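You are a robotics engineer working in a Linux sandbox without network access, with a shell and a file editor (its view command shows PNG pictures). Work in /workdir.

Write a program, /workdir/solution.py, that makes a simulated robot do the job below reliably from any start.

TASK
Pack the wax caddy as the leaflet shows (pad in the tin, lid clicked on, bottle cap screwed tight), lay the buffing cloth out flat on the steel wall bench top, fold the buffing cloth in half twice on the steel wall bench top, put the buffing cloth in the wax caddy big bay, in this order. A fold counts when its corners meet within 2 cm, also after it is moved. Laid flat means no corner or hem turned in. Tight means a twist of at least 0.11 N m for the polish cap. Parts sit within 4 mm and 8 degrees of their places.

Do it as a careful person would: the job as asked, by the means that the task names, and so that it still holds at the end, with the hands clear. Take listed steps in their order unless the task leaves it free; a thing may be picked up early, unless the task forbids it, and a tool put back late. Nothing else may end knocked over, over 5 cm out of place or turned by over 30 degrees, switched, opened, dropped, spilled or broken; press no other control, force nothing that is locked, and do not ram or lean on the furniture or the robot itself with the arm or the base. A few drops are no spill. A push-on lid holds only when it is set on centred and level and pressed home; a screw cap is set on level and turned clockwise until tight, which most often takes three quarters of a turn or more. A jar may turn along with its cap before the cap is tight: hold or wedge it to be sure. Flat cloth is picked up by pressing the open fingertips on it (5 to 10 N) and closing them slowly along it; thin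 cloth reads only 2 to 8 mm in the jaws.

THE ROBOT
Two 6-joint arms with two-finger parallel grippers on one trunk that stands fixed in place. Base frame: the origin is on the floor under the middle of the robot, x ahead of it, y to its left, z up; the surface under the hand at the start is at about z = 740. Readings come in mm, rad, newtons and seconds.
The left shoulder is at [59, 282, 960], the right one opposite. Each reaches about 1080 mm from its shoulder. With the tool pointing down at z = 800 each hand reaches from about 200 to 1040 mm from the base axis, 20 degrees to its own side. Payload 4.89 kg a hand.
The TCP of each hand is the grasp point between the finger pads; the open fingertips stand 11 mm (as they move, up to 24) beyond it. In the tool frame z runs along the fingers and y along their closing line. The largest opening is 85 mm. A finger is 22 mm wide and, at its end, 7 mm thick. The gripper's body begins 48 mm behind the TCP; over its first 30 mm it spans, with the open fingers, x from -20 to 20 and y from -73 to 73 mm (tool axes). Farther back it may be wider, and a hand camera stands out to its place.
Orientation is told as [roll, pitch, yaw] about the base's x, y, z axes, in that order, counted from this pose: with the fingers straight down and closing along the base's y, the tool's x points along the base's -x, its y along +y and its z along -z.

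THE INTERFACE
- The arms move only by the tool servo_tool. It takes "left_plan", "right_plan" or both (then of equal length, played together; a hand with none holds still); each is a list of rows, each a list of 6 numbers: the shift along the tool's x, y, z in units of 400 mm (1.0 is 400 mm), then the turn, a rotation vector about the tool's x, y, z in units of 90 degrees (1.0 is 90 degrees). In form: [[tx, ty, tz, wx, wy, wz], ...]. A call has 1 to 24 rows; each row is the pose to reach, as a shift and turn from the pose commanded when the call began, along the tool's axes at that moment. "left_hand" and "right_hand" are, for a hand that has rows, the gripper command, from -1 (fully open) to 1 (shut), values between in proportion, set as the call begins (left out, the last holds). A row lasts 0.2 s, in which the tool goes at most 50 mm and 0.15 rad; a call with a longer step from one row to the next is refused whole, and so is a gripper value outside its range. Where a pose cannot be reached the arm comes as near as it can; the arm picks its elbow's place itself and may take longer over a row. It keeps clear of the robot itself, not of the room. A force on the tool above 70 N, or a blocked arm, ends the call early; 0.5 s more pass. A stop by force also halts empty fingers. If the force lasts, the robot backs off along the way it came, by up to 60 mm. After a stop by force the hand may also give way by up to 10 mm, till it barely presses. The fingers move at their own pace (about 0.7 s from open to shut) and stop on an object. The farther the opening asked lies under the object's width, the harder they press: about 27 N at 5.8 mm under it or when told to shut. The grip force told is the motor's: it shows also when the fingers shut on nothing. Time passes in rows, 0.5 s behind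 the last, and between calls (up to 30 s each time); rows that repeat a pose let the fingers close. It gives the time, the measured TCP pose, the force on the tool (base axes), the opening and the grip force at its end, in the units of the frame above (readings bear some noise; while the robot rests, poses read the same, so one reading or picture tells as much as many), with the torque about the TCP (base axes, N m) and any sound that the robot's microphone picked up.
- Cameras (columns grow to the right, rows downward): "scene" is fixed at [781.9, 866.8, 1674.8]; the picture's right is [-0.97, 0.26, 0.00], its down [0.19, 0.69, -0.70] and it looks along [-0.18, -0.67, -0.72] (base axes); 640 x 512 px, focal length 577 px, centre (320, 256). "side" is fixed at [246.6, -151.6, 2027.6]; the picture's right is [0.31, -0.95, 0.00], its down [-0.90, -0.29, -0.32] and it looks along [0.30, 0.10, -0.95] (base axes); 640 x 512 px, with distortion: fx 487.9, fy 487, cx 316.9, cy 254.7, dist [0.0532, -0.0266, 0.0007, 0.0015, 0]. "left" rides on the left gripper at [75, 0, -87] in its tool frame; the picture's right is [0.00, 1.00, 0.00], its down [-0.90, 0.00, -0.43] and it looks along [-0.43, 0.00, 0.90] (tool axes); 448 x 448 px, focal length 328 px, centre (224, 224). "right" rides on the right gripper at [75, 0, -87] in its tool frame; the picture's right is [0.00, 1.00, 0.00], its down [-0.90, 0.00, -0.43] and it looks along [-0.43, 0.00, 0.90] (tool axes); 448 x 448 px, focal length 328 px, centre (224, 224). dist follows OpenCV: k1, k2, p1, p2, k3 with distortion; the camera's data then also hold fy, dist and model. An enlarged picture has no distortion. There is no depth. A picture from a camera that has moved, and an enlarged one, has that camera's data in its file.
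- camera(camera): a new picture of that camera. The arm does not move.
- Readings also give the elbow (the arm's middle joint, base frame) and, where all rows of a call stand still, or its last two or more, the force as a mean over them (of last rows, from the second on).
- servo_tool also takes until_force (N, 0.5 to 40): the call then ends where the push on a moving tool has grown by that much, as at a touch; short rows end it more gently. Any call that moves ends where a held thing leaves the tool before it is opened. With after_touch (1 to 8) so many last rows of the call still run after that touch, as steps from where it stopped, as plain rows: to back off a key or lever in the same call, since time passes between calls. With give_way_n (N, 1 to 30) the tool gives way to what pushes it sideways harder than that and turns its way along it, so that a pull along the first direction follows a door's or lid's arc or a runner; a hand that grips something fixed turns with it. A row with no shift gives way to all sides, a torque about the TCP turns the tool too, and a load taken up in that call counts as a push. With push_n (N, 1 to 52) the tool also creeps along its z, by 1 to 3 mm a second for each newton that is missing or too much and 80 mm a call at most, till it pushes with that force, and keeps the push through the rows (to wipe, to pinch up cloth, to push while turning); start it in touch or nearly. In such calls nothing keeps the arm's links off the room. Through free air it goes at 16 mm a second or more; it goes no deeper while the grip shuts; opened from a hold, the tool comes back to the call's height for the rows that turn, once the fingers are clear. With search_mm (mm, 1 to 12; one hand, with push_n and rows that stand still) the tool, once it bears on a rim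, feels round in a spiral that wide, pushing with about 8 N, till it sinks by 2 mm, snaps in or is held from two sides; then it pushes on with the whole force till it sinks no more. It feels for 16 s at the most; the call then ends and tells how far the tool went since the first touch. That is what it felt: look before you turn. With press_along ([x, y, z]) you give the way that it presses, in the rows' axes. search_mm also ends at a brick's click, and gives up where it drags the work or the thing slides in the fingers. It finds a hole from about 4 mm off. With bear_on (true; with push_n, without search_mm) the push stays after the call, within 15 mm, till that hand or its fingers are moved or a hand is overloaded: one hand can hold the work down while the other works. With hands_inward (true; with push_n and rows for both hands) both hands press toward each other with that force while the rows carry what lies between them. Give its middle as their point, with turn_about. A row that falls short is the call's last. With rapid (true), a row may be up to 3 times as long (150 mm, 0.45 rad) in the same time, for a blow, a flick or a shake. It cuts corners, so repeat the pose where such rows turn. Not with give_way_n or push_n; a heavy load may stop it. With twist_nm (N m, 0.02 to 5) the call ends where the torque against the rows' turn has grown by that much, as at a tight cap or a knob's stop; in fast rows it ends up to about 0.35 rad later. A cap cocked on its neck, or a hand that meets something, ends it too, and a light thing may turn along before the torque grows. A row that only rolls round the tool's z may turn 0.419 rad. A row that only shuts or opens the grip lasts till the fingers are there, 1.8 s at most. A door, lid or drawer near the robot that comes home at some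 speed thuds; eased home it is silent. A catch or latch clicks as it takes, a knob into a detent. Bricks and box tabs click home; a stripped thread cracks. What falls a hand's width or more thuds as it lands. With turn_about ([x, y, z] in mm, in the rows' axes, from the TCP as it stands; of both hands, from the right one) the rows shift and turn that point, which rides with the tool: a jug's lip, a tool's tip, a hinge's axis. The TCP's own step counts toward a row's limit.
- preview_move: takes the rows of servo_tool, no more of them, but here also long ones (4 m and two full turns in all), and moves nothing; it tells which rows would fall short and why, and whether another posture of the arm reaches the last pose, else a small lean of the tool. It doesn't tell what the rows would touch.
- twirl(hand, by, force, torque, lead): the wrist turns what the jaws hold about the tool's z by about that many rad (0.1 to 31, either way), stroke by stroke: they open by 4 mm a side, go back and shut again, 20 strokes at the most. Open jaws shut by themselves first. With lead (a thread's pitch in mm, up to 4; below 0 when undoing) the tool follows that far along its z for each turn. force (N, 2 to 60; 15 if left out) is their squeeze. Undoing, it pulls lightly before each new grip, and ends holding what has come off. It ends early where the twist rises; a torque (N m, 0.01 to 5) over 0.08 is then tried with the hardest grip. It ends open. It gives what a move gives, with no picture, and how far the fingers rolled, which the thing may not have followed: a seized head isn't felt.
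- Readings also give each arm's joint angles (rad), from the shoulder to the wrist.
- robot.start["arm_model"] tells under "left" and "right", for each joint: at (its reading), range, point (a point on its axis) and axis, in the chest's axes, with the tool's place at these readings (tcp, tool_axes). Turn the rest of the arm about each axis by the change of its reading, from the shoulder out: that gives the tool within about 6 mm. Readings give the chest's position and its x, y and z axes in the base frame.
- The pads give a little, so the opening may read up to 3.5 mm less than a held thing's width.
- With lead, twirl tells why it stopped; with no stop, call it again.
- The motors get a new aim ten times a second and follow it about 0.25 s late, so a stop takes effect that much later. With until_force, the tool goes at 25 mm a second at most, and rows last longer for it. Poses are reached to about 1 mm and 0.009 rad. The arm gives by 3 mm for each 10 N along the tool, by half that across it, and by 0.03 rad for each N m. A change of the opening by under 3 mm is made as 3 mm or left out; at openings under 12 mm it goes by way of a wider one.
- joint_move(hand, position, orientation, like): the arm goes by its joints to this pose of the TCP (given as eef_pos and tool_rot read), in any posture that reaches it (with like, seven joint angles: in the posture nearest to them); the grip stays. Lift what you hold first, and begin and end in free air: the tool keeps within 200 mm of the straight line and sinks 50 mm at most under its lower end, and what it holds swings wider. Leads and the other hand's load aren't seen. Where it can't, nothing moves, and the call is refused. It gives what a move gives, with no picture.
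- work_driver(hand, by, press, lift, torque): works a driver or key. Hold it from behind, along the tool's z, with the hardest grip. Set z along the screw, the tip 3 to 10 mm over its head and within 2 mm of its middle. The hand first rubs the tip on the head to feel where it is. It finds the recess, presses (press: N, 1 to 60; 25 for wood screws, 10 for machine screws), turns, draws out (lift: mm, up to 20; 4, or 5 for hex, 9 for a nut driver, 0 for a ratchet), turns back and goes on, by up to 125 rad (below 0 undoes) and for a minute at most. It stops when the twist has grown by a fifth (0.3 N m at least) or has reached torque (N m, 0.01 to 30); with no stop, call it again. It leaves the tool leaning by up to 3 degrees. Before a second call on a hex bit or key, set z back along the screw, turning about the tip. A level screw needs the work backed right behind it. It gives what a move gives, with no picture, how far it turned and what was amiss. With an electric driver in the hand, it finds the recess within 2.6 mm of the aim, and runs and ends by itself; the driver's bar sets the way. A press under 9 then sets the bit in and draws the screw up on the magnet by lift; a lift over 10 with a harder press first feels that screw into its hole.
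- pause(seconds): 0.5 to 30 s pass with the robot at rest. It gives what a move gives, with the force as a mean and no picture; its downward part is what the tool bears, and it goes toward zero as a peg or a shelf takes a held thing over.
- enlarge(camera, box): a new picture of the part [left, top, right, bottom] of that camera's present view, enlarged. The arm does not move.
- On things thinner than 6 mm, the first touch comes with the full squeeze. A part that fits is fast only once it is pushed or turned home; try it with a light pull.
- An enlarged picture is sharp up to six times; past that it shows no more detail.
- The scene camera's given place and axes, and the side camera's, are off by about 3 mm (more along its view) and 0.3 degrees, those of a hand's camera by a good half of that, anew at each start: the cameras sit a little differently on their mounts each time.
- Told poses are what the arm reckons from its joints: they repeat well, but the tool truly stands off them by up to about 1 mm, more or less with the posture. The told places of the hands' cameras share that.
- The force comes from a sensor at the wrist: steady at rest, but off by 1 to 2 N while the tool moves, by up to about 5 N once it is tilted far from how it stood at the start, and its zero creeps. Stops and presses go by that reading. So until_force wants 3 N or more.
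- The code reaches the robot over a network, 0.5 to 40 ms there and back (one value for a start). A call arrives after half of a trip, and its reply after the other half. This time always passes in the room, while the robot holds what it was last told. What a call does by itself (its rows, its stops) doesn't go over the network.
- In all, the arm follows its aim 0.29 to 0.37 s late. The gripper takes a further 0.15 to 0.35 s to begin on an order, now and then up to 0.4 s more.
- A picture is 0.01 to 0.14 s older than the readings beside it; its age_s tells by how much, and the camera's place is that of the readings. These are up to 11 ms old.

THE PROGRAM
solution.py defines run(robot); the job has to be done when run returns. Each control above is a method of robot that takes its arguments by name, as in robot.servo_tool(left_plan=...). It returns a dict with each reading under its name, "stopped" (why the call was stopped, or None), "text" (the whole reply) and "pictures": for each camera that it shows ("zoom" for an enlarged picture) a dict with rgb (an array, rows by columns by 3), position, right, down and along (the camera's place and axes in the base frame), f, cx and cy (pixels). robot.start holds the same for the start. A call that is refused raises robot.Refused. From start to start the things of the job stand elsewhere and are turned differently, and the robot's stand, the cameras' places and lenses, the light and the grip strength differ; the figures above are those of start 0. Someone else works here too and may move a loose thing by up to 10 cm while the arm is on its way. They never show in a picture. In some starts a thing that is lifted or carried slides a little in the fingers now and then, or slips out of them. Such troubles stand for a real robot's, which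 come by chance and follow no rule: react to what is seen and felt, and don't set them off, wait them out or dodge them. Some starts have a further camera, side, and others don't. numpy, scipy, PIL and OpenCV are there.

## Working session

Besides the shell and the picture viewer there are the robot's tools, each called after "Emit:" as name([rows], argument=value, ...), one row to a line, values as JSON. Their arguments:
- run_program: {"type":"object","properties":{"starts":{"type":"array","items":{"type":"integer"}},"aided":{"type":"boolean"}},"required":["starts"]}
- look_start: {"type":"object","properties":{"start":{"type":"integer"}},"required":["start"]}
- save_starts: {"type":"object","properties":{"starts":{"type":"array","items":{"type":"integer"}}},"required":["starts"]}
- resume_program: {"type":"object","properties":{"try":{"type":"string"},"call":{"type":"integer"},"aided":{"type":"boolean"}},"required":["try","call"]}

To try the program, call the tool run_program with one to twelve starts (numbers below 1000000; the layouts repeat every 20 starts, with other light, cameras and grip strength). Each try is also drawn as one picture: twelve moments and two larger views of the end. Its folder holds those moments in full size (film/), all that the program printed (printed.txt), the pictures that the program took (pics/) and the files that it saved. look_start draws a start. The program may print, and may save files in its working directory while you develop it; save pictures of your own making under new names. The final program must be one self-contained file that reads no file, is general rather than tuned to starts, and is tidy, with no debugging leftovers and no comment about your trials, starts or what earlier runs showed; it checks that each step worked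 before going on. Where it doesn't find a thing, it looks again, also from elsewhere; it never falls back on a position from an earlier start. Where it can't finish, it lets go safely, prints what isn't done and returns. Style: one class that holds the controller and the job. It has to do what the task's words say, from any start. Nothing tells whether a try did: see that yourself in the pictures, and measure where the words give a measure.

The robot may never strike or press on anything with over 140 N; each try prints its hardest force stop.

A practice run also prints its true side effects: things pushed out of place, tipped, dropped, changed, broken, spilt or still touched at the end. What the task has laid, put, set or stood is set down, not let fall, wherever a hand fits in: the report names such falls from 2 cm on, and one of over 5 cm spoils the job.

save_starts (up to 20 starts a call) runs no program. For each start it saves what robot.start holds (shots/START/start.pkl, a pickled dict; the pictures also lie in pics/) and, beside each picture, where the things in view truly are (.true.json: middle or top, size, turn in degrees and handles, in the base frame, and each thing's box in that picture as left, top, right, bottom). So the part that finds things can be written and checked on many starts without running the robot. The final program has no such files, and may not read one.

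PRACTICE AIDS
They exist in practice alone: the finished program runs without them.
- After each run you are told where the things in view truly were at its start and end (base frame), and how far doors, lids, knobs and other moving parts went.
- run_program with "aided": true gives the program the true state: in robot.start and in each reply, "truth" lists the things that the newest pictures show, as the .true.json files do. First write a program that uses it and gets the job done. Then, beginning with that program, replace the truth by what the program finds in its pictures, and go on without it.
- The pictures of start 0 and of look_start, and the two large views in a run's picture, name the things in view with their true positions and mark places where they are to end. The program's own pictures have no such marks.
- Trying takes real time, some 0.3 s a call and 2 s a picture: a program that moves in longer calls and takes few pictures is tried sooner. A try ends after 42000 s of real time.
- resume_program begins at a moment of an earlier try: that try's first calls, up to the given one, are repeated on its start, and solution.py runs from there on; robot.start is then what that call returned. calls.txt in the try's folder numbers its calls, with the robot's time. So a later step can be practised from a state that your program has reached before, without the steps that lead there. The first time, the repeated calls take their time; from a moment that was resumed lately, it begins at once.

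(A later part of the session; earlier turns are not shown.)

Emit:
run_program(starts=[212,213,214,215,216,217,218,219,220,221,222,223])

```text
start 212: the program ran to its end; ended at 997 s after 633 calls; force stops 0; side effects: none; picture: runs/095_start212/film.png
truly, at the start (base frame, mm): paste wax tin middle [504.0, 243.0, 759.0], turned -33.0 degrees; polish bottle middle [634.0, 72.0, 784.0], turned -168.0 degrees; detail brush middle [578.0, 231.0, 778.0], turned 54.0 degrees; applicator pad middle [687.0, -42.0, 748.0], turned 147.0 degrees; wax tin lid middle [533.0, -160.0, 752.0], turned 23.0 degrees; polish cap middle [523.0, 24.0, 748.0], turned -83.0 degrees; buffing cloth middle [779.0, 271.0, 755.0], its own corners [[820.0, 312.0, 741.0], [888.0, 264.0, 761.0], [696.0, 204.0, 742.0], [711.0, 327.0, 741.0]], 30% lying open; steel wall bench top top [680.0, -95.0, 740.0], turned -90.0 degrees; wax caddy big bay top [691.0, -430.0, 744.0], turned -90.0 degrees; wax caddy middle [730.0, -430.0, 755.0], turned -90.0 degrees; leaflet middle [909.0, -89.0, 873.0], turned -89.0 degrees
truly, at the end (base frame, mm): paste wax tin middle [842.0, -360.0, 763.0], turned 101.0 degrees; polish bottle middle [843.0, -437.0, 788.0], turned -171.0 degrees; detail brush middle [841.0, -503.0, 782.0], turned 55.0 degrees; applicator pad middle [844.0, -360.0, 786.0], turned -63.0 degrees; wax tin lid middle [842.0, -360.0, 786.0], turned 159.0 degrees; polish cap middle [843.0, -437.0, 831.0], turned -29.0 degrees; buffing cloth middle [692.0, -422.0, 750.0], its own corners [[619.0, -351.0, 750.0], [620.0, -354.0, 751.0], [619.0, -361.0, 761.0], [619.0, -355.0, 747.0]], 24% lying open; steel wall bench top top [680.0, -95.0, 740.0],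 turned -90.0 degrees; wax caddy big bay top [692.0, -425.0, 744.0], turned -91.0 degrees; wing nut middle [610.0, 720.0, 750.0], turned -90.0 degrees
The tin is packed.
The pad is packed.
The lid is packed.
The bottle is packed.
The cap is packed.
The brush is packed.
The cloth lies 30% open.
The cloth was shaken out by one corner.
The cloth lies 35% open.
The cloth was shaken out by one corner.
The cloth lies 36% open.
The cloth was laid down from two holds 360 mm apart.
The cloth lies 63% open.
The cloth lies 60% open.
The cloth was laid down from two holds 244 mm apart.
The cloth lies 54% open.
The cloth was laid down from two holds 247 mm apart.
The cloth lies 58% open.
The cloth was laid down from two holds 222 mm apart.
The cloth lies 60% open.
The cloth was shaken out by one corner.
The cloth lies 28% open.
The cloth lies 26% open.
The cloth was laid down from two holds 312 mm apart.
The cloth lies 42% open.
The cloth was laid down from two holds 194 mm apart.
The cloth lies 67% open.
The cloth was laid down from two holds 217 mm apart.
The cloth lies 71% open.
The cloth was laid down from two holds 175 mm apart.
The cloth lies 92% open.
The cloth lies 99% open.
On the bench, the folded cloth measures 153 by 155 mm, and its corners lie 7 mm apart.
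In the bay, the folded cloth measures 153 by 153 mm, and its corners lie 11 mm apart.
The job is done.

start 213: the program ran to its end; ended at 617 s after 413 calls; force stops 0; side effects: none; picture: runs/095_start213/film.png
truly, at the start (base frame, mm): paste wax tin middle [456.0, -11.0, 759.0], turned -91.0 degrees; polish bottle middle [615.0, 4.0, 784.0], turned -109.0 degrees; detail brush middle [616.0, 484.0, 778.0], turned 80.0 degrees; applicator pad middle [602.0, 265.0, 748.0], turned -20.0 degrees; wax tin lid middle [512.0, 79.0, 752.0], turned 156.0 degrees; polish cap middle [733.0, 83.0, 748.0], turned 71.0 degrees; buffing cloth middle [810.0, 313.0, 755.0], its own corners [[852.0, 398.0, 741.0], [908.0, 325.0, 759.0], [739.0, 238.0, 741.0], [780.0, 383.0, 742.0]], 30% lying open; steel wall bench top top [680.0, -45.0, 740.0], turned -90.0 degrees; wax caddy big bay top [691.0, -380.0, 744.0], turned -90.0 degrees; leaflet middle [934.0, -34.0, 873.0], turned -92.0 degrees; wax caddy middle [730.0, -380.0, 755.0], turned -90.0 degrees
truly, at the end (base frame, mm): paste wax tin middle [837.0, -315.0, 763.0], turned 47.0 degrees; polish bottle middle [839.0, -393.0, 788.0], turned -131.0 degrees; detail brush middle [838.0, -457.0, 782.0], turned 79.0 degrees; applicator pad middle [835.0, -316.0, 786.0], turned 116.0 degrees; wax tin lid middle [837.0, -315.0, 786.0], turned -69.0 degrees; polish cap middle [839.0, -393.0, 831.0], turned 92.0 degrees; buffing cloth middle [687.0, -376.0, 750.0], its own corners [[611.0, -308.0, 746.0], [618.0, -317.0, 754.0], [619.0, -304.0, 748.0], [614.0, -306.0, 747.0]], 25% lying open; steel wall bench top top [680.0, -45.0, 740.0], turned -90.0 degrees; wax caddy big bay top [689.0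, -382.0, 744.0], turned -90.0 degrees
The tin is packed.
The pad is packed.
The lid is packed.
The bottle is packed.
The cap is packed.
The brush is packed.
The cloth lies 29% open.
The cloth was shaken out by one corner.
The cloth lies 36% open.
The cloth was laid down from two holds 273 mm apart.
The cloth lies 71% open.
The cloth was laid down from two holds 205 mm apart.
The cloth lies 91% open.
The cloth lies 97% open.
On the bench, the folded cloth measures 153 by 152 mm, and its corners lie 11 mm apart.
In the bay, the folded cloth measures 155 by 154 mm, and its corners lie 14 mm apart.
The job is done.

start 214: the program ran to its end; ended at 630 s after 388 calls; force stops 0; side effects: none; picture: runs/095_start214/film.png
truly, at the start (base frame, mm): paste wax tin middle [572.0, 426.0, 759.0], turned -66.0 degrees; polish bottle middle [370.0, 212.0, 784.0], turned 7.0 degrees; detail brush middle [482.0, 69.0, 778.0], turned 33.0 degrees; applicator pad middle [529.0, 209.0, 748.0], turned -164.0 degrees; wax tin lid middle [528.0, -43.0, 752.0], turned 34.0 degrees; polish cap middle [417.0, 120.0, 748.0], turned -172.0 degrees; buffing cloth middle [697.0, 314.0, 754.0], its own corners [[730.0, 356.0, 741.0], [790.0, 302.0, 760.0], [607.0, 227.0, 741.0], [675.0, 401.0, 741.0]], 32% lying open; steel wall bench top top [580.0, -45.0, 740.0], turned -90.0 degrees; wax caddy big bay top [591.0, -380.0, 744.0], turned -90.0 degrees; wax caddy middle [630.0, -380.0, 755.0], turned -90.0 degrees; leaflet middle [782.0, -27.0, 873.0], turned -90.0 degrees
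truly, at the end (base frame, mm): paste wax tin middle [740.0, -318.0, 763.0], turned 72.0 degrees; polish bottle middle [738.0, -395.0, 788.0], turned -35.0 degrees; detail brush middle [738.0, -460.0, 782.0], turned 33.0 degrees; applicator pad middle [740.0, -319.0, 786.0], turned -100.0 degrees; wax tin lid middle [740.0, -318.0, 786.0], turned -175.0 degrees; polish cap middle [738.0, -395.0, 831.0], turned -156.0 degrees; buffing cloth middle [589.0, -379.0, 751.0], its own corners [[521.0, -302.0, 745.0], [524.0, -315.0, 754.0], [525.0, -302.0, 749.0], [521.0, -303.0, 748.0]], 24% lying open; steel wall bench top top [580.0, -45.0, 740.0], turned -90.0 degrees; wax caddy big bay top [590.0, -384.0, 744.0], turned -90.0 degrees; wax caddy middle [629.0, -384.0, 755.0], turned -90.0 degrees
The tin is packed.
The pad is packed.
The lid is packed.
The bottle is packed.
The cap is packed.
The brush is packed.
The cloth lies 31% open.
The cloth was shaken out by one corner.
The cloth lies 39% open.
The cloth lies 37% open.
The cloth was laid down from two holds 297 mm apart.
The cloth lies 45% open.
The cloth was laid down from two holds 204 mm apart.
The cloth lies 95% open.
The cloth lies 99% open.
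On the bench, the folded cloth measures 152 by 154 mm, and its corners lie 9 mm apart.
In the bay, the folded cloth measures 152 by 154 mm, and its corners lie 13 mm apart.
The job is done.

start 215: the program ran to its end; ended at 2337 s after 1490 calls; force stops 0; side effects: none; picture: runs/095_start215/film.png
truly, at the start (base frame, mm): paste wax tin middle [357.0, 237.0, 759.0], turned 71.0 degrees; polish bottle middle [529.0, -103.0, 784.0], turned 155.0 degrees; detail brush middle [600.0, 249.0, 778.0], turned -139.0 degrees; applicator pad middle [598.0, -201.0, 748.0], turned -73.0 degrees; wax tin lid middle [634.0, 73.0, 752.0], turned -75.0 degrees; polish cap middle [471.0, 186.0, 748.0], turned 110.0 degrees; buffing cloth middle [832.0, 261.0, 754.0], its own corners [[864.0, 307.0, 741.0], [932.0, 271.0, 755.0], [759.0, 172.0, 742.0], [762.0, 339.0, 741.0]], 34% lying open; steel wall bench top top [680.0, -95.0, 740.0], turned -90.0 degrees; wax caddy big bay top [691.0, -430.0, 744.0], turned -90.0 degrees; wax caddy middle [730.0, -430.0, 755.0], turned -90.0 degrees
truly, at the end (base frame, mm): paste wax tin middle [836.0, -366.0, 763.0], turned -147.0 degrees; polish bottle middle [837.0, -445.0, 788.0], turned 113.0 degrees; detail brush middle [837.0, -510.0, 782.0], turned -140.0 degrees; applicator pad middle [834.0, -367.0, 786.0], turned 57.0 degrees; wax tin lid middle [836.0, -366.0, 786.0], turned 59.0 degrees; polish cap middle [837.0, -445.0, 831.0], turned 122.0 degrees; buffing cloth middle [574.0, 26.0, 743.0], its own corners [[714.0, 176.0, 741.0], [718.0, -114.0, 742.0], [424.0, -119.0, 742.0], [444.0, 166.0, 756.0]], 94% lying open; steel wall bench top top [680.0, -95.0, 740.0], turned -90.0 degrees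; wax caddy big bay top [688.0, -434.0, 744.0], turned -90.0 degrees; wing nut middle [610.0, 720.0, 750.0], turned -90.0 degrees; tall head nut middle [610.0, 780.0, 754.0], turned -90.0 degrees
 tin is packed.
The pad is packed.
The lid is packed.
The bottle is packed.
The cap is packed.
The brush is packed.
The cloth lies 33% open.
The cloth was shaken out by one corner.
The cloth lies 31% open.
The cloth lies 31% open.
The cloth was laid down from two holds 292 mm apart.
The cloth lies 56% open.
The cloth was laid down from two holds 240 mm apart.
The cloth lies 60% open.
The cloth was laid down from two holds 145 mm apart.
The cloth lies 70% open.
The cloth was laid down from two holds 351 mm apart.
The cloth lies 32% open.
The cloth lies 35% open.
The cloth lies 36% open.
The cloth lies 36% open.
The cloth was laid down from two holds 202 mm apart.
The cloth lies 50% open.
The cloth lies 49% open.
The cloth was shaken out by one corner.
The cloth lies 31% open.
The cloth lies 30% open.
The cloth was laid down from two holds 245 mm apart.
The cloth lies 29% open.
The cloth lies 29% open.
The cloth lies 30% open.
The cloth lies 29% open.
The cloth was laid down from two holds 190 mm apart.
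The cloth lies 33% open.
The cloth was shaken out by one corner.
The cloth lies 36% open.
The cloth lies 35% open.
The cloth was laid down from two holds 330 mm apart.
The cloth lies 39% open.
The cloth was laid down from two holds 161 mm apart.
The cloth lies 62% open.
The cloth was laid down from two holds 162 mm apart.
The cloth lies 54% open.
The cloth was laid down from two holds 161 mm apart.
The cloth lies 52% open.
The cloth was laid down from two holds 315 mm apart.
The cloth lies 78% open.
The cloth was laid down from two holds 205 mm apart.
The cloth lies 70% open.
The cloth was laid down from two holds 205 mm apart.
The cloth lies 85% open.
The cloth lies 92% open.
The cloth lies 90% open.
The cloth lies 90% open.
The cloth lies 91% open.
The cloth lies 96% open.
The cloth lies 90% open.
The cloth was laid down from two holds 204 mm apart.
The cloth lies 84% open.
The cloth lies 96% open.
The cloth lies 93% open.
The cloth lies 93% open.
The cloth lies 92% open.
The cloth lies 92% open.
The cloth was laid down from two holds 206 mm apart.
The cloth lies 94% open.
The cloth lies 97% open.
The cloth lies 93% open.
The cloth lies 92% open.
The cloth lies 93% open.
The cloth lies 93% open.
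The cloth lies 96% open.
The cloth was laid down from two holds 204 mm apart.
The cloth lies 85% open.
The cloth lies 96% open.
The cloth lies 93% open.
Stopped, as the cloth could not be laid flat. Not done: lay the cloth flat, fold it twice and put it in the bay.

start 216: the program ran to its end; ended at 591 s after 361 calls; force stops 0; side effects: none; picture: runs/095_start216/film.png
truly, at the start (base frame, mm): paste wax tin middle [390.0, 90.0, 759.0], turned -141.0 degrees; polish bottle middle [397.0, 353.0, 784.0], turned -170.0 degrees; detail brush middle [406.0, 175.0, 778.0], turned -149.0 degrees; applicator pad middle [581.0, 107.0, 748.0], turned -98.0 degrees; wax tin lid middle [497.0, 33.0, 752.0], turned 34.0 degrees; polish cap middle [483.0, 145.0, 748.0], turned -101.0 degrees; buffing cloth middle [722.0, 420.0, 756.0], its own corners [[801.0, 490.0, 741.0], [815.0, 385.0, 758.0], [606.0, 362.0, 741.0], [727.0, 507.0, 741.0]], 31% lying open; steel wall bench top top [580.0, 5.0, 740.0], turned -90.0 degrees; wax caddy big bay top [591.0, -330.0, 744.0], turned -90.0 degrees; wax caddy middle [630.0, -330.0, 755.0], turned -90.0 degrees; leaflet middle [805.0, 26.0, 873.0], turned -92.0 degrees
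truly, at the end (base frame, mm): paste wax tin middle [734.0, -263.0, 763.0], turned 10.0 degrees; polish bottle middle [734.0, -340.0, 788.0], turned -180.0 degrees; detail brush middle [731.0, -405.0, 782.0], turned -149.0 degrees; applicator pad middle [733.0, -264.0, 786.0], turned 53.0 degrees; wax tin lid middle [734.0, -263.0, 786.0], turned 170.0 degrees; polish cap middle [734.0, -340.0, 831.0], turned -71.0 degrees; buffing cloth middle [585.0, -326.0, 750.0], its own corners [[524.0, -244.0, 750.0], [524.0, -246.0, 745.0], [526.0, -254.0, 752.0], [528.0, -243.0, 751.0]], 25% lying open; steel wall bench top top [580.0, 5.0, 740.0], turned -90.0 degrees; wax caddy big bay top [583.0, -330.0, 744.0], turned -90.0 degrees; wax caddy middle [622.0, -330.0, 755.0], turned -90.0 degrees
The tin is packed.
The pad is packed.
The lid is packed.
The bottle is packed.
The cap is packed.
The brush is packed.
The cloth lies 31% open.
The cloth was shaken out by one corner.
The cloth lies 41% open.
The cloth was laid down from two holds 269 mm apart.
The cloth lies 71% open.
The cloth was laid down from two holds 205 mm apart.
The cloth lies 93% open.
The cloth lies 99% open.
On the bench, the folded cloth measures 152 by 150 mm, and its corners lie 11 mm apart.
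In the bay, the folded cloth measures 152 by 153 mm, and its corners lie 12 mm apart.
The job is done.

start 217: the program ran to its end; ended at 690 s after 430 calls; force stops 0; side effects: none; picture: runs/095_start217/film.png
truly, at the start (base frame, mm): paste wax tin middle [315.0, 226.0, 759.0], turned -13.0 degrees; polish bottle middle [381.0, 89.0, 784.0], turned -30.0 degrees; detail brush middle [553.0, -55.0, 778.0], turned 151.0 degrees; applicator pad middle [484.0, 33.0, 748.0], turned 39.0 degrees; wax tin lid middle [482.0, 159.0, 752.0], turned 117.0 degrees; polish cap middle [477.0, 271.0, 748.0], turned -117.0 degrees; buffing cloth middle [750.0, 304.0, 754.0], its own corners [[784.0, 355.0, 741.0], [851.0, 304.0, 755.0], [657.0, 223.0, 741.0], [699.0, 378.0, 741.0]], 31% lying open; steel wall bench top top [580.0, -45.0, 740.0], turned -90.0 degrees; wax caddy big bay top [591.0, -380.0, 744.0], turned -90.0 degrees; wax caddy middle [630.0, -380.0, 755.0], turned -90.0 degrees; leaflet middle [859.0, 15.0, 873.0], turned -95.0 degrees
truly, at the end (base frame, mm): paste wax tin middle [738.0, -311.0, 763.0], turned 140.0 degrees; polish bottle middle [737.0, -387.0, 788.0], turned -53.0 degrees; detail brush middle [737.0, -453.0, 782.0], turned 150.0 degrees; applicator pad middle [736.0, -311.0, 786.0], turned -153.0 degrees; wax tin lid middle [738.0, -311.0, 786.0], turned -101.0 degrees; polish cap middle [737.0, -387.0, 831.0], turned -83.0 degrees; buffing cloth middle [586.0, -372.0, 751.0], its own corners [[516.0, -297.0, 746.0], [518.0, -301.0, 745.0], [521.0, -306.0, 753.0], [520.0, -296.0, 750.0]], 25% lying open; steel wall bench top top [580.0, -45.0, 740.0], turned -90.0 degrees; wax caddy big bay top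 [589.0, -378.0, 744.0], turned -90.0 degrees; wing nut middle [510.0, 770.0, 750.0], turned -90.0 degrees; wax caddy middle [628.0, -378.0, 755.0], turned -90.0 degrees; tall head nut middle [510.0, 830.0, 754.0], turned -90.0 degrees; air cleaner lid middle [590.0, 800.0, 746.0], turned -90.0 degrees
The tin is packed.
The pad is packed.
The lid is packed.
The bottle is packed.
The cap is packed.
The brush is packed.
The cloth lies 30% open.
The cloth was shaken out by one corner.
The cloth lies 34% open.
The cloth lies 34% open.
The cloth was laid down from two holds 326 mm apart.
The cloth lies 80% open.
The cloth was laid down from two holds 205 mm apart.
The cloth lies 81% open.
The cloth lies 89% open.
The cloth lies 96% open.
The cloth lies 99% open.
On the bench, the folded cloth measures 154 by 151 mm, and its corners lie 10 mm apart.
In the bay, the folded cloth measures 156 by 154 mm, and its corners lie 10 mm apart.
The job is done.

start 218: the program ran to its end; ended at 1293 s after 833 calls; force stops 0; side effects: none; picture: runs/095_start218/film.png
truly, at the start (base frame, mm): paste wax tin middle [320.0, 237.0, 759.0], turned 85.0 degrees; polish bottle middle [487.0, 449.0, 784.0], turned -90.0 degrees; detail brush middle [359.0, 311.0, 778.0], turned 103.0 degrees; applicator pad middle [695.0, 40.0, 748.0], turned -94.0 degrees; wax tin lid middle [352.0, -2.0, 752.0], turned -88.0 degrees; polish cap middle [461.0, -25.0, 748.0], turned 28.0 degrees; buffing cloth middle [647.0, 357.0, 755.0], its own corners [[679.0, 415.0, 741.0], [747.0, 368.0, 759.0], [571.0, 273.0, 741.0], [628.0, 433.0, 748.0]], 31% lying open; steel wall bench top top [580.0, 5.0, 740.0], turned -90.0 degrees; wax caddy big bay top [591.0, -330.0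, 744.0], turned -90.0 degrees; wax caddy middle [630.0, -330.0, 755.0], turned -90.0 degrees; leaflet middle [860.0, 94.0, 873.0], turned -86.0 degrees
truly, at the end (base frame, mm): paste wax tin middle [744.0, -258.0, 763.0], turned -139.0 degrees; polish bottle middle [741.0, -337.0, 788.0], turned -113.0 degrees; detail brush middle [743.0, -402.0, 782.0], turned 102.0 degrees; applicator pad middle [743.0, -259.0, 786.0], turned -18.0 degrees; wax tin lid middle [744.0, -258.0, 786.0], turned 48.0 degrees; polish cap middle [741.0, -337.0, 831.0], turned 59.0 degrees; buffing cloth middle [595.0, -319.0, 750.0], its own corners [[538.0, -246.0, 761.0], [544.0, -241.0, 756.0], [531.0, -238.0, 749.0], [531.0, -240.0, 747.0]], 25% lying open; steel wall bench top top [580.0, 5.0, 740.0], turned -90.0 degrees; wax caddy big bay top [593.0, -327.0, 744.0], turned -90.0 degrees; wax caddy middle [632.0, -327.0, 755.0], turned -90.0 degrees; wing nut middle [510.0, 820.0, 750.0], turned -90.0 degrees
The tin is packed.
The pad is packed.
The lid is packed.
The bottle is packed.
The cap is packed.
The brush is packed.
The cloth lies 30% open.
The cloth was shaken out by one corner.
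The cloth lies 21% open.
The cloth was shaken out by one corner.
The cloth lies 27% open.
The cloth was shaken out by one corner.
The cloth lies 29% open.
The cloth was laid down from two holds 151 mm apart.
The cloth lies 33% open.
The cloth lies 34% open.
The cloth was shaken out by one corner.
The cloth lies 30% open.
The cloth was laid down from two holds 265 mm apart.
The cloth lies 65% open.
The cloth was laid down from two holds 189 mm apart.
The cloth lies 73% open.
The cloth lies 89% open.
The cloth lies 94% open.
The cloth lies 92% open.
The cloth lies 98% open.
On the bench, the folded cloth measures 153 by 155 mm, and its corners lie 9 mm apart.
In the bay, the folded cloth measures 154 by 156 mm, and its corners lie 30 mm apart.
The folds did not come out right.
The cloth lies 29% open.
The cloth was laid down from two holds 207 mm apart.
The cloth lies 40% open.
The cloth was laid down from two holds 257 mm apart.
The cloth lies 44% open.
The cloth lies 45% open.
The cloth was shaken out by one corner.
The cloth lies 34% open.
The cloth was laid down from two holds 292 mm apart.
The cloth lies 44% open.
The cloth was laid down from two holds 208 mm apart.
The cloth lies 94% open.
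The cloth lies 98% open.
On the bench, the folded cloth measures 152 by 156 mm, and its corners lie 5 mm apart.
In the bay, the folded cloth measures 160 by 153 mm, and its corners lie 7 mm apart.
The job is done.

start 219: the program ran to its end; ended at 2389 s after 1585 calls; force stops 0; side effects: none; picture: runs/095_start219/film.png
truly, at the start (base frame, mm): paste wax tin middle [517.0, 154.0, 759.0], turned 170.0 degrees; polish bottle middle [335.0, 163.0, 784.0], turned 176.0 degrees; detail brush middle [423.0, 234.0, 778.0], turned 117.0 degrees; applicator pad middle [672.0, 44.0, 748.0], turned -36.0 degrees; wax tin lid middle [581.0, -56.0, 752.0], turned 124.0 degrees; polish cap middle [535.0, 450.0, 748.0], turned -15.0 degrees; buffing cloth middle [708.0, 355.0, 755.0], its own corners [[755.0, 401.0, 741.0], [800.0, 330.0, 763.0], [601.0, 277.0, 741.0], [707.0, 441.0, 741.0]], 31% lying open; steel wall bench top top [580.0, -45.0, 740.0], turned -90.0 degrees; wax caddy big bay top [591.0, -380.0, 744.0], turned -90.0 degrees; leaflet middle [838.0, 11.0, 873.0], turned -95.0 degrees; wax caddy middle [630.0, -380.0, 755.0], turned -90.0 degrees
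truly, at the end (base frame, mm): paste wax tin middle [749.0, -309.0, 763.0], turned -55.0 degrees; polish bottle middle [747.0, -385.0, 788.0], turned -180.0 degrees; detail brush middle [747.0, -451.0, 782.0], turned 121.0 degrees; applicator pad middle [748.0, -310.0, 786.0], turned 56.0 degrees; wax tin lid middle [749.0, -309.0, 786.0], turned -98.0 degrees; polish cap middle [747.0, -385.0, 831.0], turned 45.0 degrees; buffing cloth middle [474.0, 5.0, 743.0], its own corners [[329.0, -143.0, 746.0], [333.0, 147.0, 752.0], [623.0, 150.0, 741.0], [622.0, -136.0, 741.0]], 97% lying open; steel wall bench top top [580.0, -45.0, 740.0], turned -90.0 degrees; wax caddy big bay top [599.0, -374.0, 744.0], turned -91.0 degrees; wax caddy middle [638.0, -374.0, 755.0], turned -91.0 degrees
.
The cloth was laid down from two holds 309 mm apart.
The cloth lies 42% open.
The cloth was laid down from two holds 188 mm apart.
The cloth lies 27% open.
The cloth was shaken out by one corner.
The cloth lies 26% open.
The cloth was shaken out by one corner.
The cloth lies 21% open.
The cloth was shaken out by one corner.
The cloth lies 29% open.
The cloth was shaken out by one corner.
The cloth lies 29% open.
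The cloth was shaken out by one corner.
The cloth lies 25% open.
The cloth was shaken out by one corner.
The cloth lies 26% open.
The cloth was shaken out by one corner.
The cloth lies 23% open.
The cloth was shaken out by one corner.
The cloth lies 24% open.
The cloth was laid down from two holds 164 mm apart.
The cloth lies 61% open.
The cloth was laid down from two holds 174 mm apart.
The cloth lies 62% open.
The cloth was laid down from two holds 174 mm apart.
The cloth lies 61% open.
The cloth was laid down from two holds 174 mm apart.
The cloth lies 64% open.
The cloth was laid down from two holds 176 mm apart.
The cloth lies 59% open.
The cloth was laid down from two holds 161 mm apart.
The cloth lies 62% open.
The cloth was laid down from two holds 147 mm apart.
The cloth lies 54% open.
The cloth was laid down from two holds 144 mm apart.
The cloth lies 39% open.
The cloth lies 38% open.
The cloth was shaken out by one corner.
The cloth lies 35% open.
The cloth lies 38% open.
The cloth was laid down from two holds 305 mm apart.
The cloth lies 37% open.
The cloth lies 38% open.
The cloth lies 37% open.
The cloth lies 39% open.
The cloth lies 38% open.
The cloth was shaken out by one corner.
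The cloth lies 26% open.
The cloth was shaken out by one corner.
The cloth lies 25% open.
The cloth was laid down from two holds 192 mm apart.
The cloth lies 57% open.
The cloth lies 60% open.
The cloth was laid down from two holds 189 mm apart.
The cloth lies 85% open.
The cloth lies 91% open.
The cloth lies 87% open.
The cloth lies 93% open.
The cloth lies 90% open.
The cloth lies 93% open.
The cloth lies 96% open.
The cloth was laid down from two holds 205 mm apart.
The cloth lies 90% open.
The cloth lies 95% open.
The cloth lies 97% open.
The cloth lies 92% open.
The cloth lies 96% open.
The cloth lies 91% open.
The cloth lies 96% open.
The cloth lies 89% open.
The cloth was laid down from two holds 205 mm apart.
The cloth lies 95% open.
Stopped, as the cloth could not be laid flat. Not done: lay the cloth flat, fold it twice and put it in the bay.

start 220: the program ran to its end; ended at 624 s after 388 calls; force stops 0; side effects: none; picture: runs/095_start220/film.png
truly, at the start (base frame, mm): paste wax tin middle [597.0, 390.0, 759.0], turned 129.0 degrees; polish bottle middle [530.0, 265.0, 784.0], turned 117.0 degrees; detail brush middle [672.0, 163.0, 778.0], turned -102.0 degrees; applicator pad middle [622.0, -25.0, 748.0], turned 128.0 degrees; wax tin lid middle [555.0, 167.0, 752.0], turned 110.0 degrees; polish cap middle [729.0, 4.0, 748.0], turned -41.0 degrees; buffing cloth middle [817.0, 313.0, 755.0], its own corners [[843.0, 354.0, 741.0], [905.0, 299.0, 758.0], [734.0, 218.0, 742.0], [780.0, 389.0, 741.0]], 30% lying open; steel wall bench top top [680.0, -45.0, 740.0], turned -90.0 degrees; wax caddy big bay top [691.0, -380.0, 744.0], turned -90.0 degrees; wax caddy middle [730.0, -380.0, 755.0], turned -90.0 degrees
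truly, at the end (base frame, mm): paste wax tin middle [841.0, -310.0, 763.0], turned -76.0 degrees; polish bottle middle [840.0, -386.0, 788.0], turned 120.0 degrees; detail brush middle [840.0, -451.0, 782.0], turned -101.0 degrees; applicator pad middle [841.0, -308.0, 786.0], turned -77.0 degrees; wax tin lid middle [841.0, -310.0, 786.0], turned -174.0 degrees; polish cap middle [840.0, -386.0, 831.0], turned 15.0 degrees; buffing cloth middle [690.0, -372.0, 750.0], its own corners [[623.0, -295.0, 746.0], [626.0, -298.0, 745.0], [620.0, -305.0, 751.0], [624.0, -297.0, 748.0]], 26% lying open; steel wall bench top top [680.0, -45.0, 740.0], turned -90.0 degrees; wax caddy big bay top [690.0, -376.0, 744.0], turned -90.0 degrees
The tin is packed.
The pad is packed.
The lid is packed.
The bottle is packed.
The cap is packed.
The brush is packed.
The cloth lies 30% open.
The cloth was shaken out by one corner.
The cloth lies 35% open.
The cloth was laid down from two holds 353 mm apart.
The cloth lies 70% open.
The cloth was laid down from two holds 204 mm apart.
The cloth lies 89% open.
The cloth lies 98% open.
On the bench, the folded cloth measures 153 by 153 mm, and its corners lie 9 mm apart.
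In the bay, the folded cloth measures 154 by 152 mm, and its corners lie 13 mm apart.
The job is done.

start 221: the program ran to its end; ended at 1039 s after 639 calls; force stops 0; side effects: none; picture: runs/095_start221/film.png
truly, at the start (base frame, mm): paste wax tin middle [470.0, 152.0, 759.0], turned 173.0 degrees; polish bottle middle [583.0, 319.0, 784.0], turned 53.0 degrees; detail brush middle [505.0, 300.0, 778.0], turned 169.0 degrees; applicator pad middle [590.0, 191.0, 748.0], turned -29.0 degrees; wax tin lid middle [423.0, 361.0, 752.0], turned -121.0 degrees; polish cap middle [430.0, 280.0, 748.0], turned -138.0 degrees; buffing cloth middle [786.0, 321.0, 756.0], its own corners [[857.0, 378.0, 741.0], [867.0, 270.0, 757.0], [672.0, 303.0, 741.0], [789.0, 418.0, 741.0]], 31% lying open; steel wall bench top top [630.0, -45.0, 740.0], turned -90.0 degrees; wax caddy big bay top [641.0, -380.0, 744.0], turned -90.0 degrees; wax caddy middle [680.0, -380.0, 755.0], turned -90.0 degrees; leaflet middle [900.0, -16.0, 873.0], turned -89.0 degrees
truly, at the end (base frame, mm): paste wax tin middle [786.0, -315.0, 763.0], turned -54.0 degrees; polish bottle middle [786.0, -392.0, 788.0], turned 37.0 degrees; detail brush middle [785.0, -459.0, 782.0], turned 169.0 degrees; applicator pad middle [784.0, -315.0, 786.0], turned 83.0 degrees; wax tin lid middle [786.0, -315.0, 786.0], turned 15.0 degrees; polish cap middle [786.0, -392.0, 831.0], turned -159.0 degrees; buffing cloth middle [632.0, -377.0, 752.0], its own corners [[564.0, -305.0, 748.0], [561.0, -305.0, 747.0], [559.0, -304.0, 745.0], [566.0, -317.0, 751.0]], 24% lying open; steel wall bench top top [630.0, -45.0, 740.0], turned -90.0 degrees; wax caddy big bay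 top [638.0, -381.0, 744.0], turned -91.0 degrees; wing nut middle [560.0, 770.0, 750.0], turned -90.0 degrees; wax caddy middle [677.0, -381.0, 755.0], turned -91.0 degrees; tall head nut middle [560.0, 830.0, 754.0], turned -90.0 degrees
The tin is packed.
The pad is packed.
The lid is packed.
The bottle is packed.
The cap is packed.
The brush is packed.
The cloth lies 31% open.
The cloth was shaken out by one corner.
The cloth lies 33% open.
The cloth was laid down from two holds 249 mm apart.
The cloth lies 48% open.
The cloth was laid down from two holds 219 mm apart.
The cloth lies 68% open.
The cloth was laid down from two holds 205 mm apart.
The cloth lies 88% open.
The cloth lies 99% open.
On the bench, the folded cloth measures 152 by 156 mm, and its corners lie 14 mm apart.
In the bay, the folded cloth measures 154 by 157 mm, and its corners lie 21 mm apart.
The folds did not come out right.
The cloth lies 25% open.
The cloth was shaken out by one corner.
The cloth lies 23% open.
The cloth was shaken out by one corner.
The cloth lies 31% open.
The cloth was laid down from two holds 327 mm apart.
The cloth lies 66% open.
The cloth was laid down from two holds 205 mm apart.
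The cloth lies 97% open.
The cloth lies 99% open.
On the bench, the folded cloth measures 153 by 155 mm, and its corners lie 4 mm apart.
In the bay, the folded cloth measures 155 by 154 mm, and its corners lie 12 mm apart.
The job is done.

start 222: the program ran to its end; ended at 681 s after 417 calls; force stops 0; side effects: none; picture: runs/095_start222/film.png
truly, at the start (base frame, mm): paste wax tin middle [665.0, 128.0, 759.0], turned -11.0 degrees; polish bottle middle [497.0, 400.0, 784.0], turned 56.0 degrees; detail brush middle [473.0, 272.0, 778.0], turned 120.0 degrees; applicator pad middle [567.0, -28.0, 748.0], turned 129.0 degrees; wax tin lid middle [533.0, 161.0, 752.0], turned -38.0 degrees; polish cap middle [607.0, 279.0, 748.0], turned -63.0 degrees; buffing cloth middle [801.0, 382.0, 755.0], its own corners [[849.0, 439.0, 741.0], [905.0, 379.0, 760.0], [717.0, 322.0, 742.0], [752.0, 449.0, 741.0]], 30% lying open; steel wall bench top top [680.0, 5.0, 740.0], turned -90.0 degrees; wax caddy big bay top [691.0, -330.0, 744.0], turned -90.0 degrees; wax caddy middle [730.0, -330.0, 755.0], turned -90.0 degrees
truly, at the end (base frame, mm): paste wax tin middle [839.0, -255.0, 763.0], turned 133.0 degrees; polish bottle middle [842.0, -335.0, 788.0], turned 38.0 degrees; detail brush middle [842.0, -399.0, 782.0], turned 122.0 degrees; applicator pad middle [840.0, -253.0, 786.0], turned -88.0 degrees; wax tin lid middle [839.0, -255.0, 786.0], turned 102.0 degrees; polish cap middle [842.0, -335.0, 831.0], turned -56.0 degrees; buffing cloth middle [696.0, -320.0, 751.0], its own corners [[624.0, -249.0, 746.0], [626.0, -250.0, 745.0], [621.0, -259.0, 750.0], [629.0, -246.0, 750.0]], 25% lying open; steel wall bench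 top top [680.0, 5.0, 740.0], turned -90.0 degrees; wax caddy big bay top [692.0, -324.0, 744.0], turned -90.0 degrees
The tin is packed.
The pad is packed.
The lid is packed.
The bottle is packed.
The cap is packed.
The brush is packed.
The cloth lies 29% open.
The cloth was shaken out by one corner.
The cloth lies 30% open.
The cloth was laid down from two holds 329 mm apart.
The cloth lies 35% open.
The cloth was laid down from two holds 206 mm apart.
The cloth lies 84% open.
The cloth lies 99% open.
On the bench, the folded cloth measures 151 by 155 mm, and its corners lie 14 mm apart.
In the bay, the folded cloth measures 153 by 156 mm, and its corners lie 18 mm apart.
The job is done.

start 223: the program ran to its end; ended at 4217 s after 2573 calls; force stops 0; side effects: none; picture: runs/095_start223/film.png
truly, at the start (base frame, mm): paste wax tin middle [344.0, -13.0, 759.0], turned -151.0 degrees; polish bottle middle [374.0, 242.0, 784.0], turned -1.0 degrees; detail brush middle [645.0, 124.0, 778.0], turned -98.0 degrees; applicator pad middle [719.0, 142.0, 748.0], turned -101.0 degrees; wax tin lid middle [513.0, -6.0, 752.0], turned -98.0 degrees; polish cap middle [614.0, 341.0, 748.0], turned 8.0 degrees; buffing cloth middle [750.0, 306.0, 755.0], its own corners [[789.0, 347.0, 741.0], [849.0, 297.0, 753.0], [647.0, 235.0, 741.0], [713.0, 392.0, 741.0]], 32% lying open; steel wall bench top top [630.0, -45.0, 740.0], turned -90.0 degrees; wax caddy big bay top [641.0, -380.0, 744.0], turned -90.0 degrees; wax caddy middle [680.0, -380.0, 755.0], turned -90.0 degrees
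truly, at the end (base frame, mm): paste wax tin middle [796.0, -308.0, 763.0], turned 3.0 degrees; polish bottle middle [792.0, -384.0, 788.0], turned -5.0 degrees; detail brush middle [792.0, -448.0, 782.0], turned -99.0 degrees; applicator pad middle [796.0, -307.0, 786.0], turned 66.0 degrees; wax tin lid middle [796.0, -308.0, 786.0], turned 37.0 degrees; polish cap middle [792.0, -384.0, 831.0], turned 60.0 degrees; buffing cloth middle [397.0, 24.0, 749.0], its own corners [[337.0, -61.0, 741.0], [332.0, -101.0, 745.0], [310.0, 101.0, 749.0], [451.0, 119.0, 741.0]], 41% lying open; steel wall bench top top [630.0, -45.0, 740.0], turned -90.0 degrees; wax caddy big bay top [645.0, -371.0, 744.0], turned -91.0 degrees; wing nut middle [560.0, 770.0, 750.0], turned -90.0 degrees; wax caddy middle [684.0, -372.0, 755.0], turned -91.0 degrees; tall head nut middle [560.0, 830.0, 754.0], turned -90.0 degrees
th was laid down from two holds 196 mm apart.
The cloth lies 82% open.
The cloth lies 93% open.
The cloth lies 95% open.
The cloth lies 91% open.
The cloth lies 95% open.
The cloth lies 89% open.
The cloth was laid down from two holds 159 mm apart.
The cloth lies 74% open.
The cloth was laid down from two holds 128 mm apart.
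The cloth lies 55% open.
The cloth was laid down from two holds 153 mm apart.
The cloth lies 43% open.
The cloth was laid down from two holds 260 mm apart.
The cloth lies 48% open.
The cloth was shaken out by one corner.
The cloth lies 26% open.
The cloth was laid down from two holds 247 mm apart.
The cloth lies 37% open.
The cloth was shaken out by one corner.
The cloth lies 24% open.
The cloth was laid down from two holds 226 mm apart.
The cloth lies 29% open.
The cloth lies 29% open.
The cloth was shaken out by one corner.
The cloth lies 30% open.
The cloth was shaken out by one corner.
The cloth lies 28% open.
The cloth was shaken out by one corner.
The cloth lies 23% open.
The cloth was shaken out by one corner.
The cloth lies 25% open.
The cloth was shaken out by one corner.
The cloth lies 29% open.
The cloth was shaken out by one corner.
The cloth lies 30% open.
The cloth lies 29% open.
The cloth was shaken out by one corner.
The cloth lies 26% open.
The cloth lies 33% open.
The cloth lies 34% open.
The cloth was laid down from two holds 181 mm apart.
The cloth lies 43% open.
The cloth was laid down from two holds 214 mm apart.
The cloth lies 69% open.
The cloth was laid down from two holds 223 mm apart.
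The cloth lies 66% open.
The cloth was laid down from two holds 255 mm apart.
The cloth lies 50% open.
The cloth was laid down from two holds 195 mm apart.
The cloth lies 30% open.
The cloth was shaken out by one corner.
The cloth lies 22% open.
The cloth lies 23% open.
The cloth lies 22% open.
The cloth was shaken out by one corner.
The cloth lies 27% open.
The cloth was shaken out by one corner.
The cloth lies 28% open.
The cloth was shaken out by one corner.
The cloth lies 26% open.
The cloth was shaken out by one corner.
The cloth lies 22% open.
The cloth was shaken out by one corner.
The cloth lies 19% open.
The cloth was shaken out by one corner.
The cloth lies 34% open.
The cloth was shaken out by one corner.
The cloth lies 32% open.
The cloth was laid down from two holds 187 mm apart.
The cloth lies 41% open.
Stopped, as the cloth could not be laid flat. Not done: lay the cloth flat, fold it twice and put it in the bay.
```

```bash
cd /workdir; for s in 219 223; do echo == $s; cat runs/095_start$s/printed.txt | sed 's/The cloth //; s/was laid down from two holds/L/; s/ mm apart.//; s/was shaken out by one corner./H/; s/lies //; s/ open.//' | tr '\n' ' '; echo; done; ls runs/095_start215; ls runs/095_start215/pics | wc -l; df -h /workdir | tail -1; nproc
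```

```text
== 219
The tin is packed. The pad is packed. The lid is packed. The bottle is packed. The cap is packed. The brush is packed. 31% H 31% L 325 84% 86% 94% L 205 85% 98% On the bench, the folded cloth measures 157 by 156 mm, and its corners lie 20 The folds did not come out right. 26% H 23% H 20% H 31% L 309 42% L 188 27% H 26% H 21% H 29% H 29% H 25% H 26% H 23% H 24% L 164 61% L 174 62% L 174 61% L 174 64% L 176 59% L 161 62% L 147 54% L 144 39% 38% H 35% 38% L 305 37% 38% 37% 39% 38% H 26% H 25% L 192 57% 60% L 189 85% 91% 87% 93% 90% 93% 96% L 205 90% 95% 97% 92% 96% 91% 96% 89% L 205 95% Stopped, as the cloth could not be laid flat. Not done: lay the cloth flat, fold it twice and put it in the bay. 
== 223
The tin is packed. The pad is packed. The lid is packed. The bottle is packed. The cap is packed. The brush is packed. 31% H 37% L 357 31% 30% H 37% 35% L 253 43% L 267 73% 71% L 197 71% L 159 78% L 174 80% L 129 69% L 203 63% L 255 53% L 222 58% H 32% L 255 33% L 248 43% H 29% L 307 35% L 193 59% H 24% 26% H 29% L 162 44% L 270 40% L 226 29% 29% H 23% 23% 23% H 31% L 205 93% 95% 83% 86% 85% L 204 82% 96% 88% 96% 88% 88% 93% 97% On the bench, the folded cloth measures 153 by 154 mm, and its corners lie 15 In the bay, the folded cloth measures 154 by 160 mm, and its corners lie 21 The folds did not come out right. 24% 24% H 25% H 30% L 175 43% L 161 68% L 160 70% L 130 71% L 226 49% L 196 82% 93% 95% 91% 95% 89% L 159 74% L 128 55% L 153 43% L 260 48% H 26% L 247 37% H 24% L 226 29% 29% H 30% H 28% H 23% H 25% H 29% H 30% 29% H 26% 33% 34% L 181 43% L 214 69% L 223 66% L 255 50% L 195 30% H 22% 23% 22% H 27% H 28% H 26% H 22% H 19% H 34% H 32% L 187 41% Stopped, as the cloth could not be laid flat. Not done: lay the cloth flat, fold it twice and put it in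 the bay. 
calls.txt
film
film.png
pics
printed.txt
solution.py
590
/dev/vda        252G  7.2G   74G   9% /
2
```

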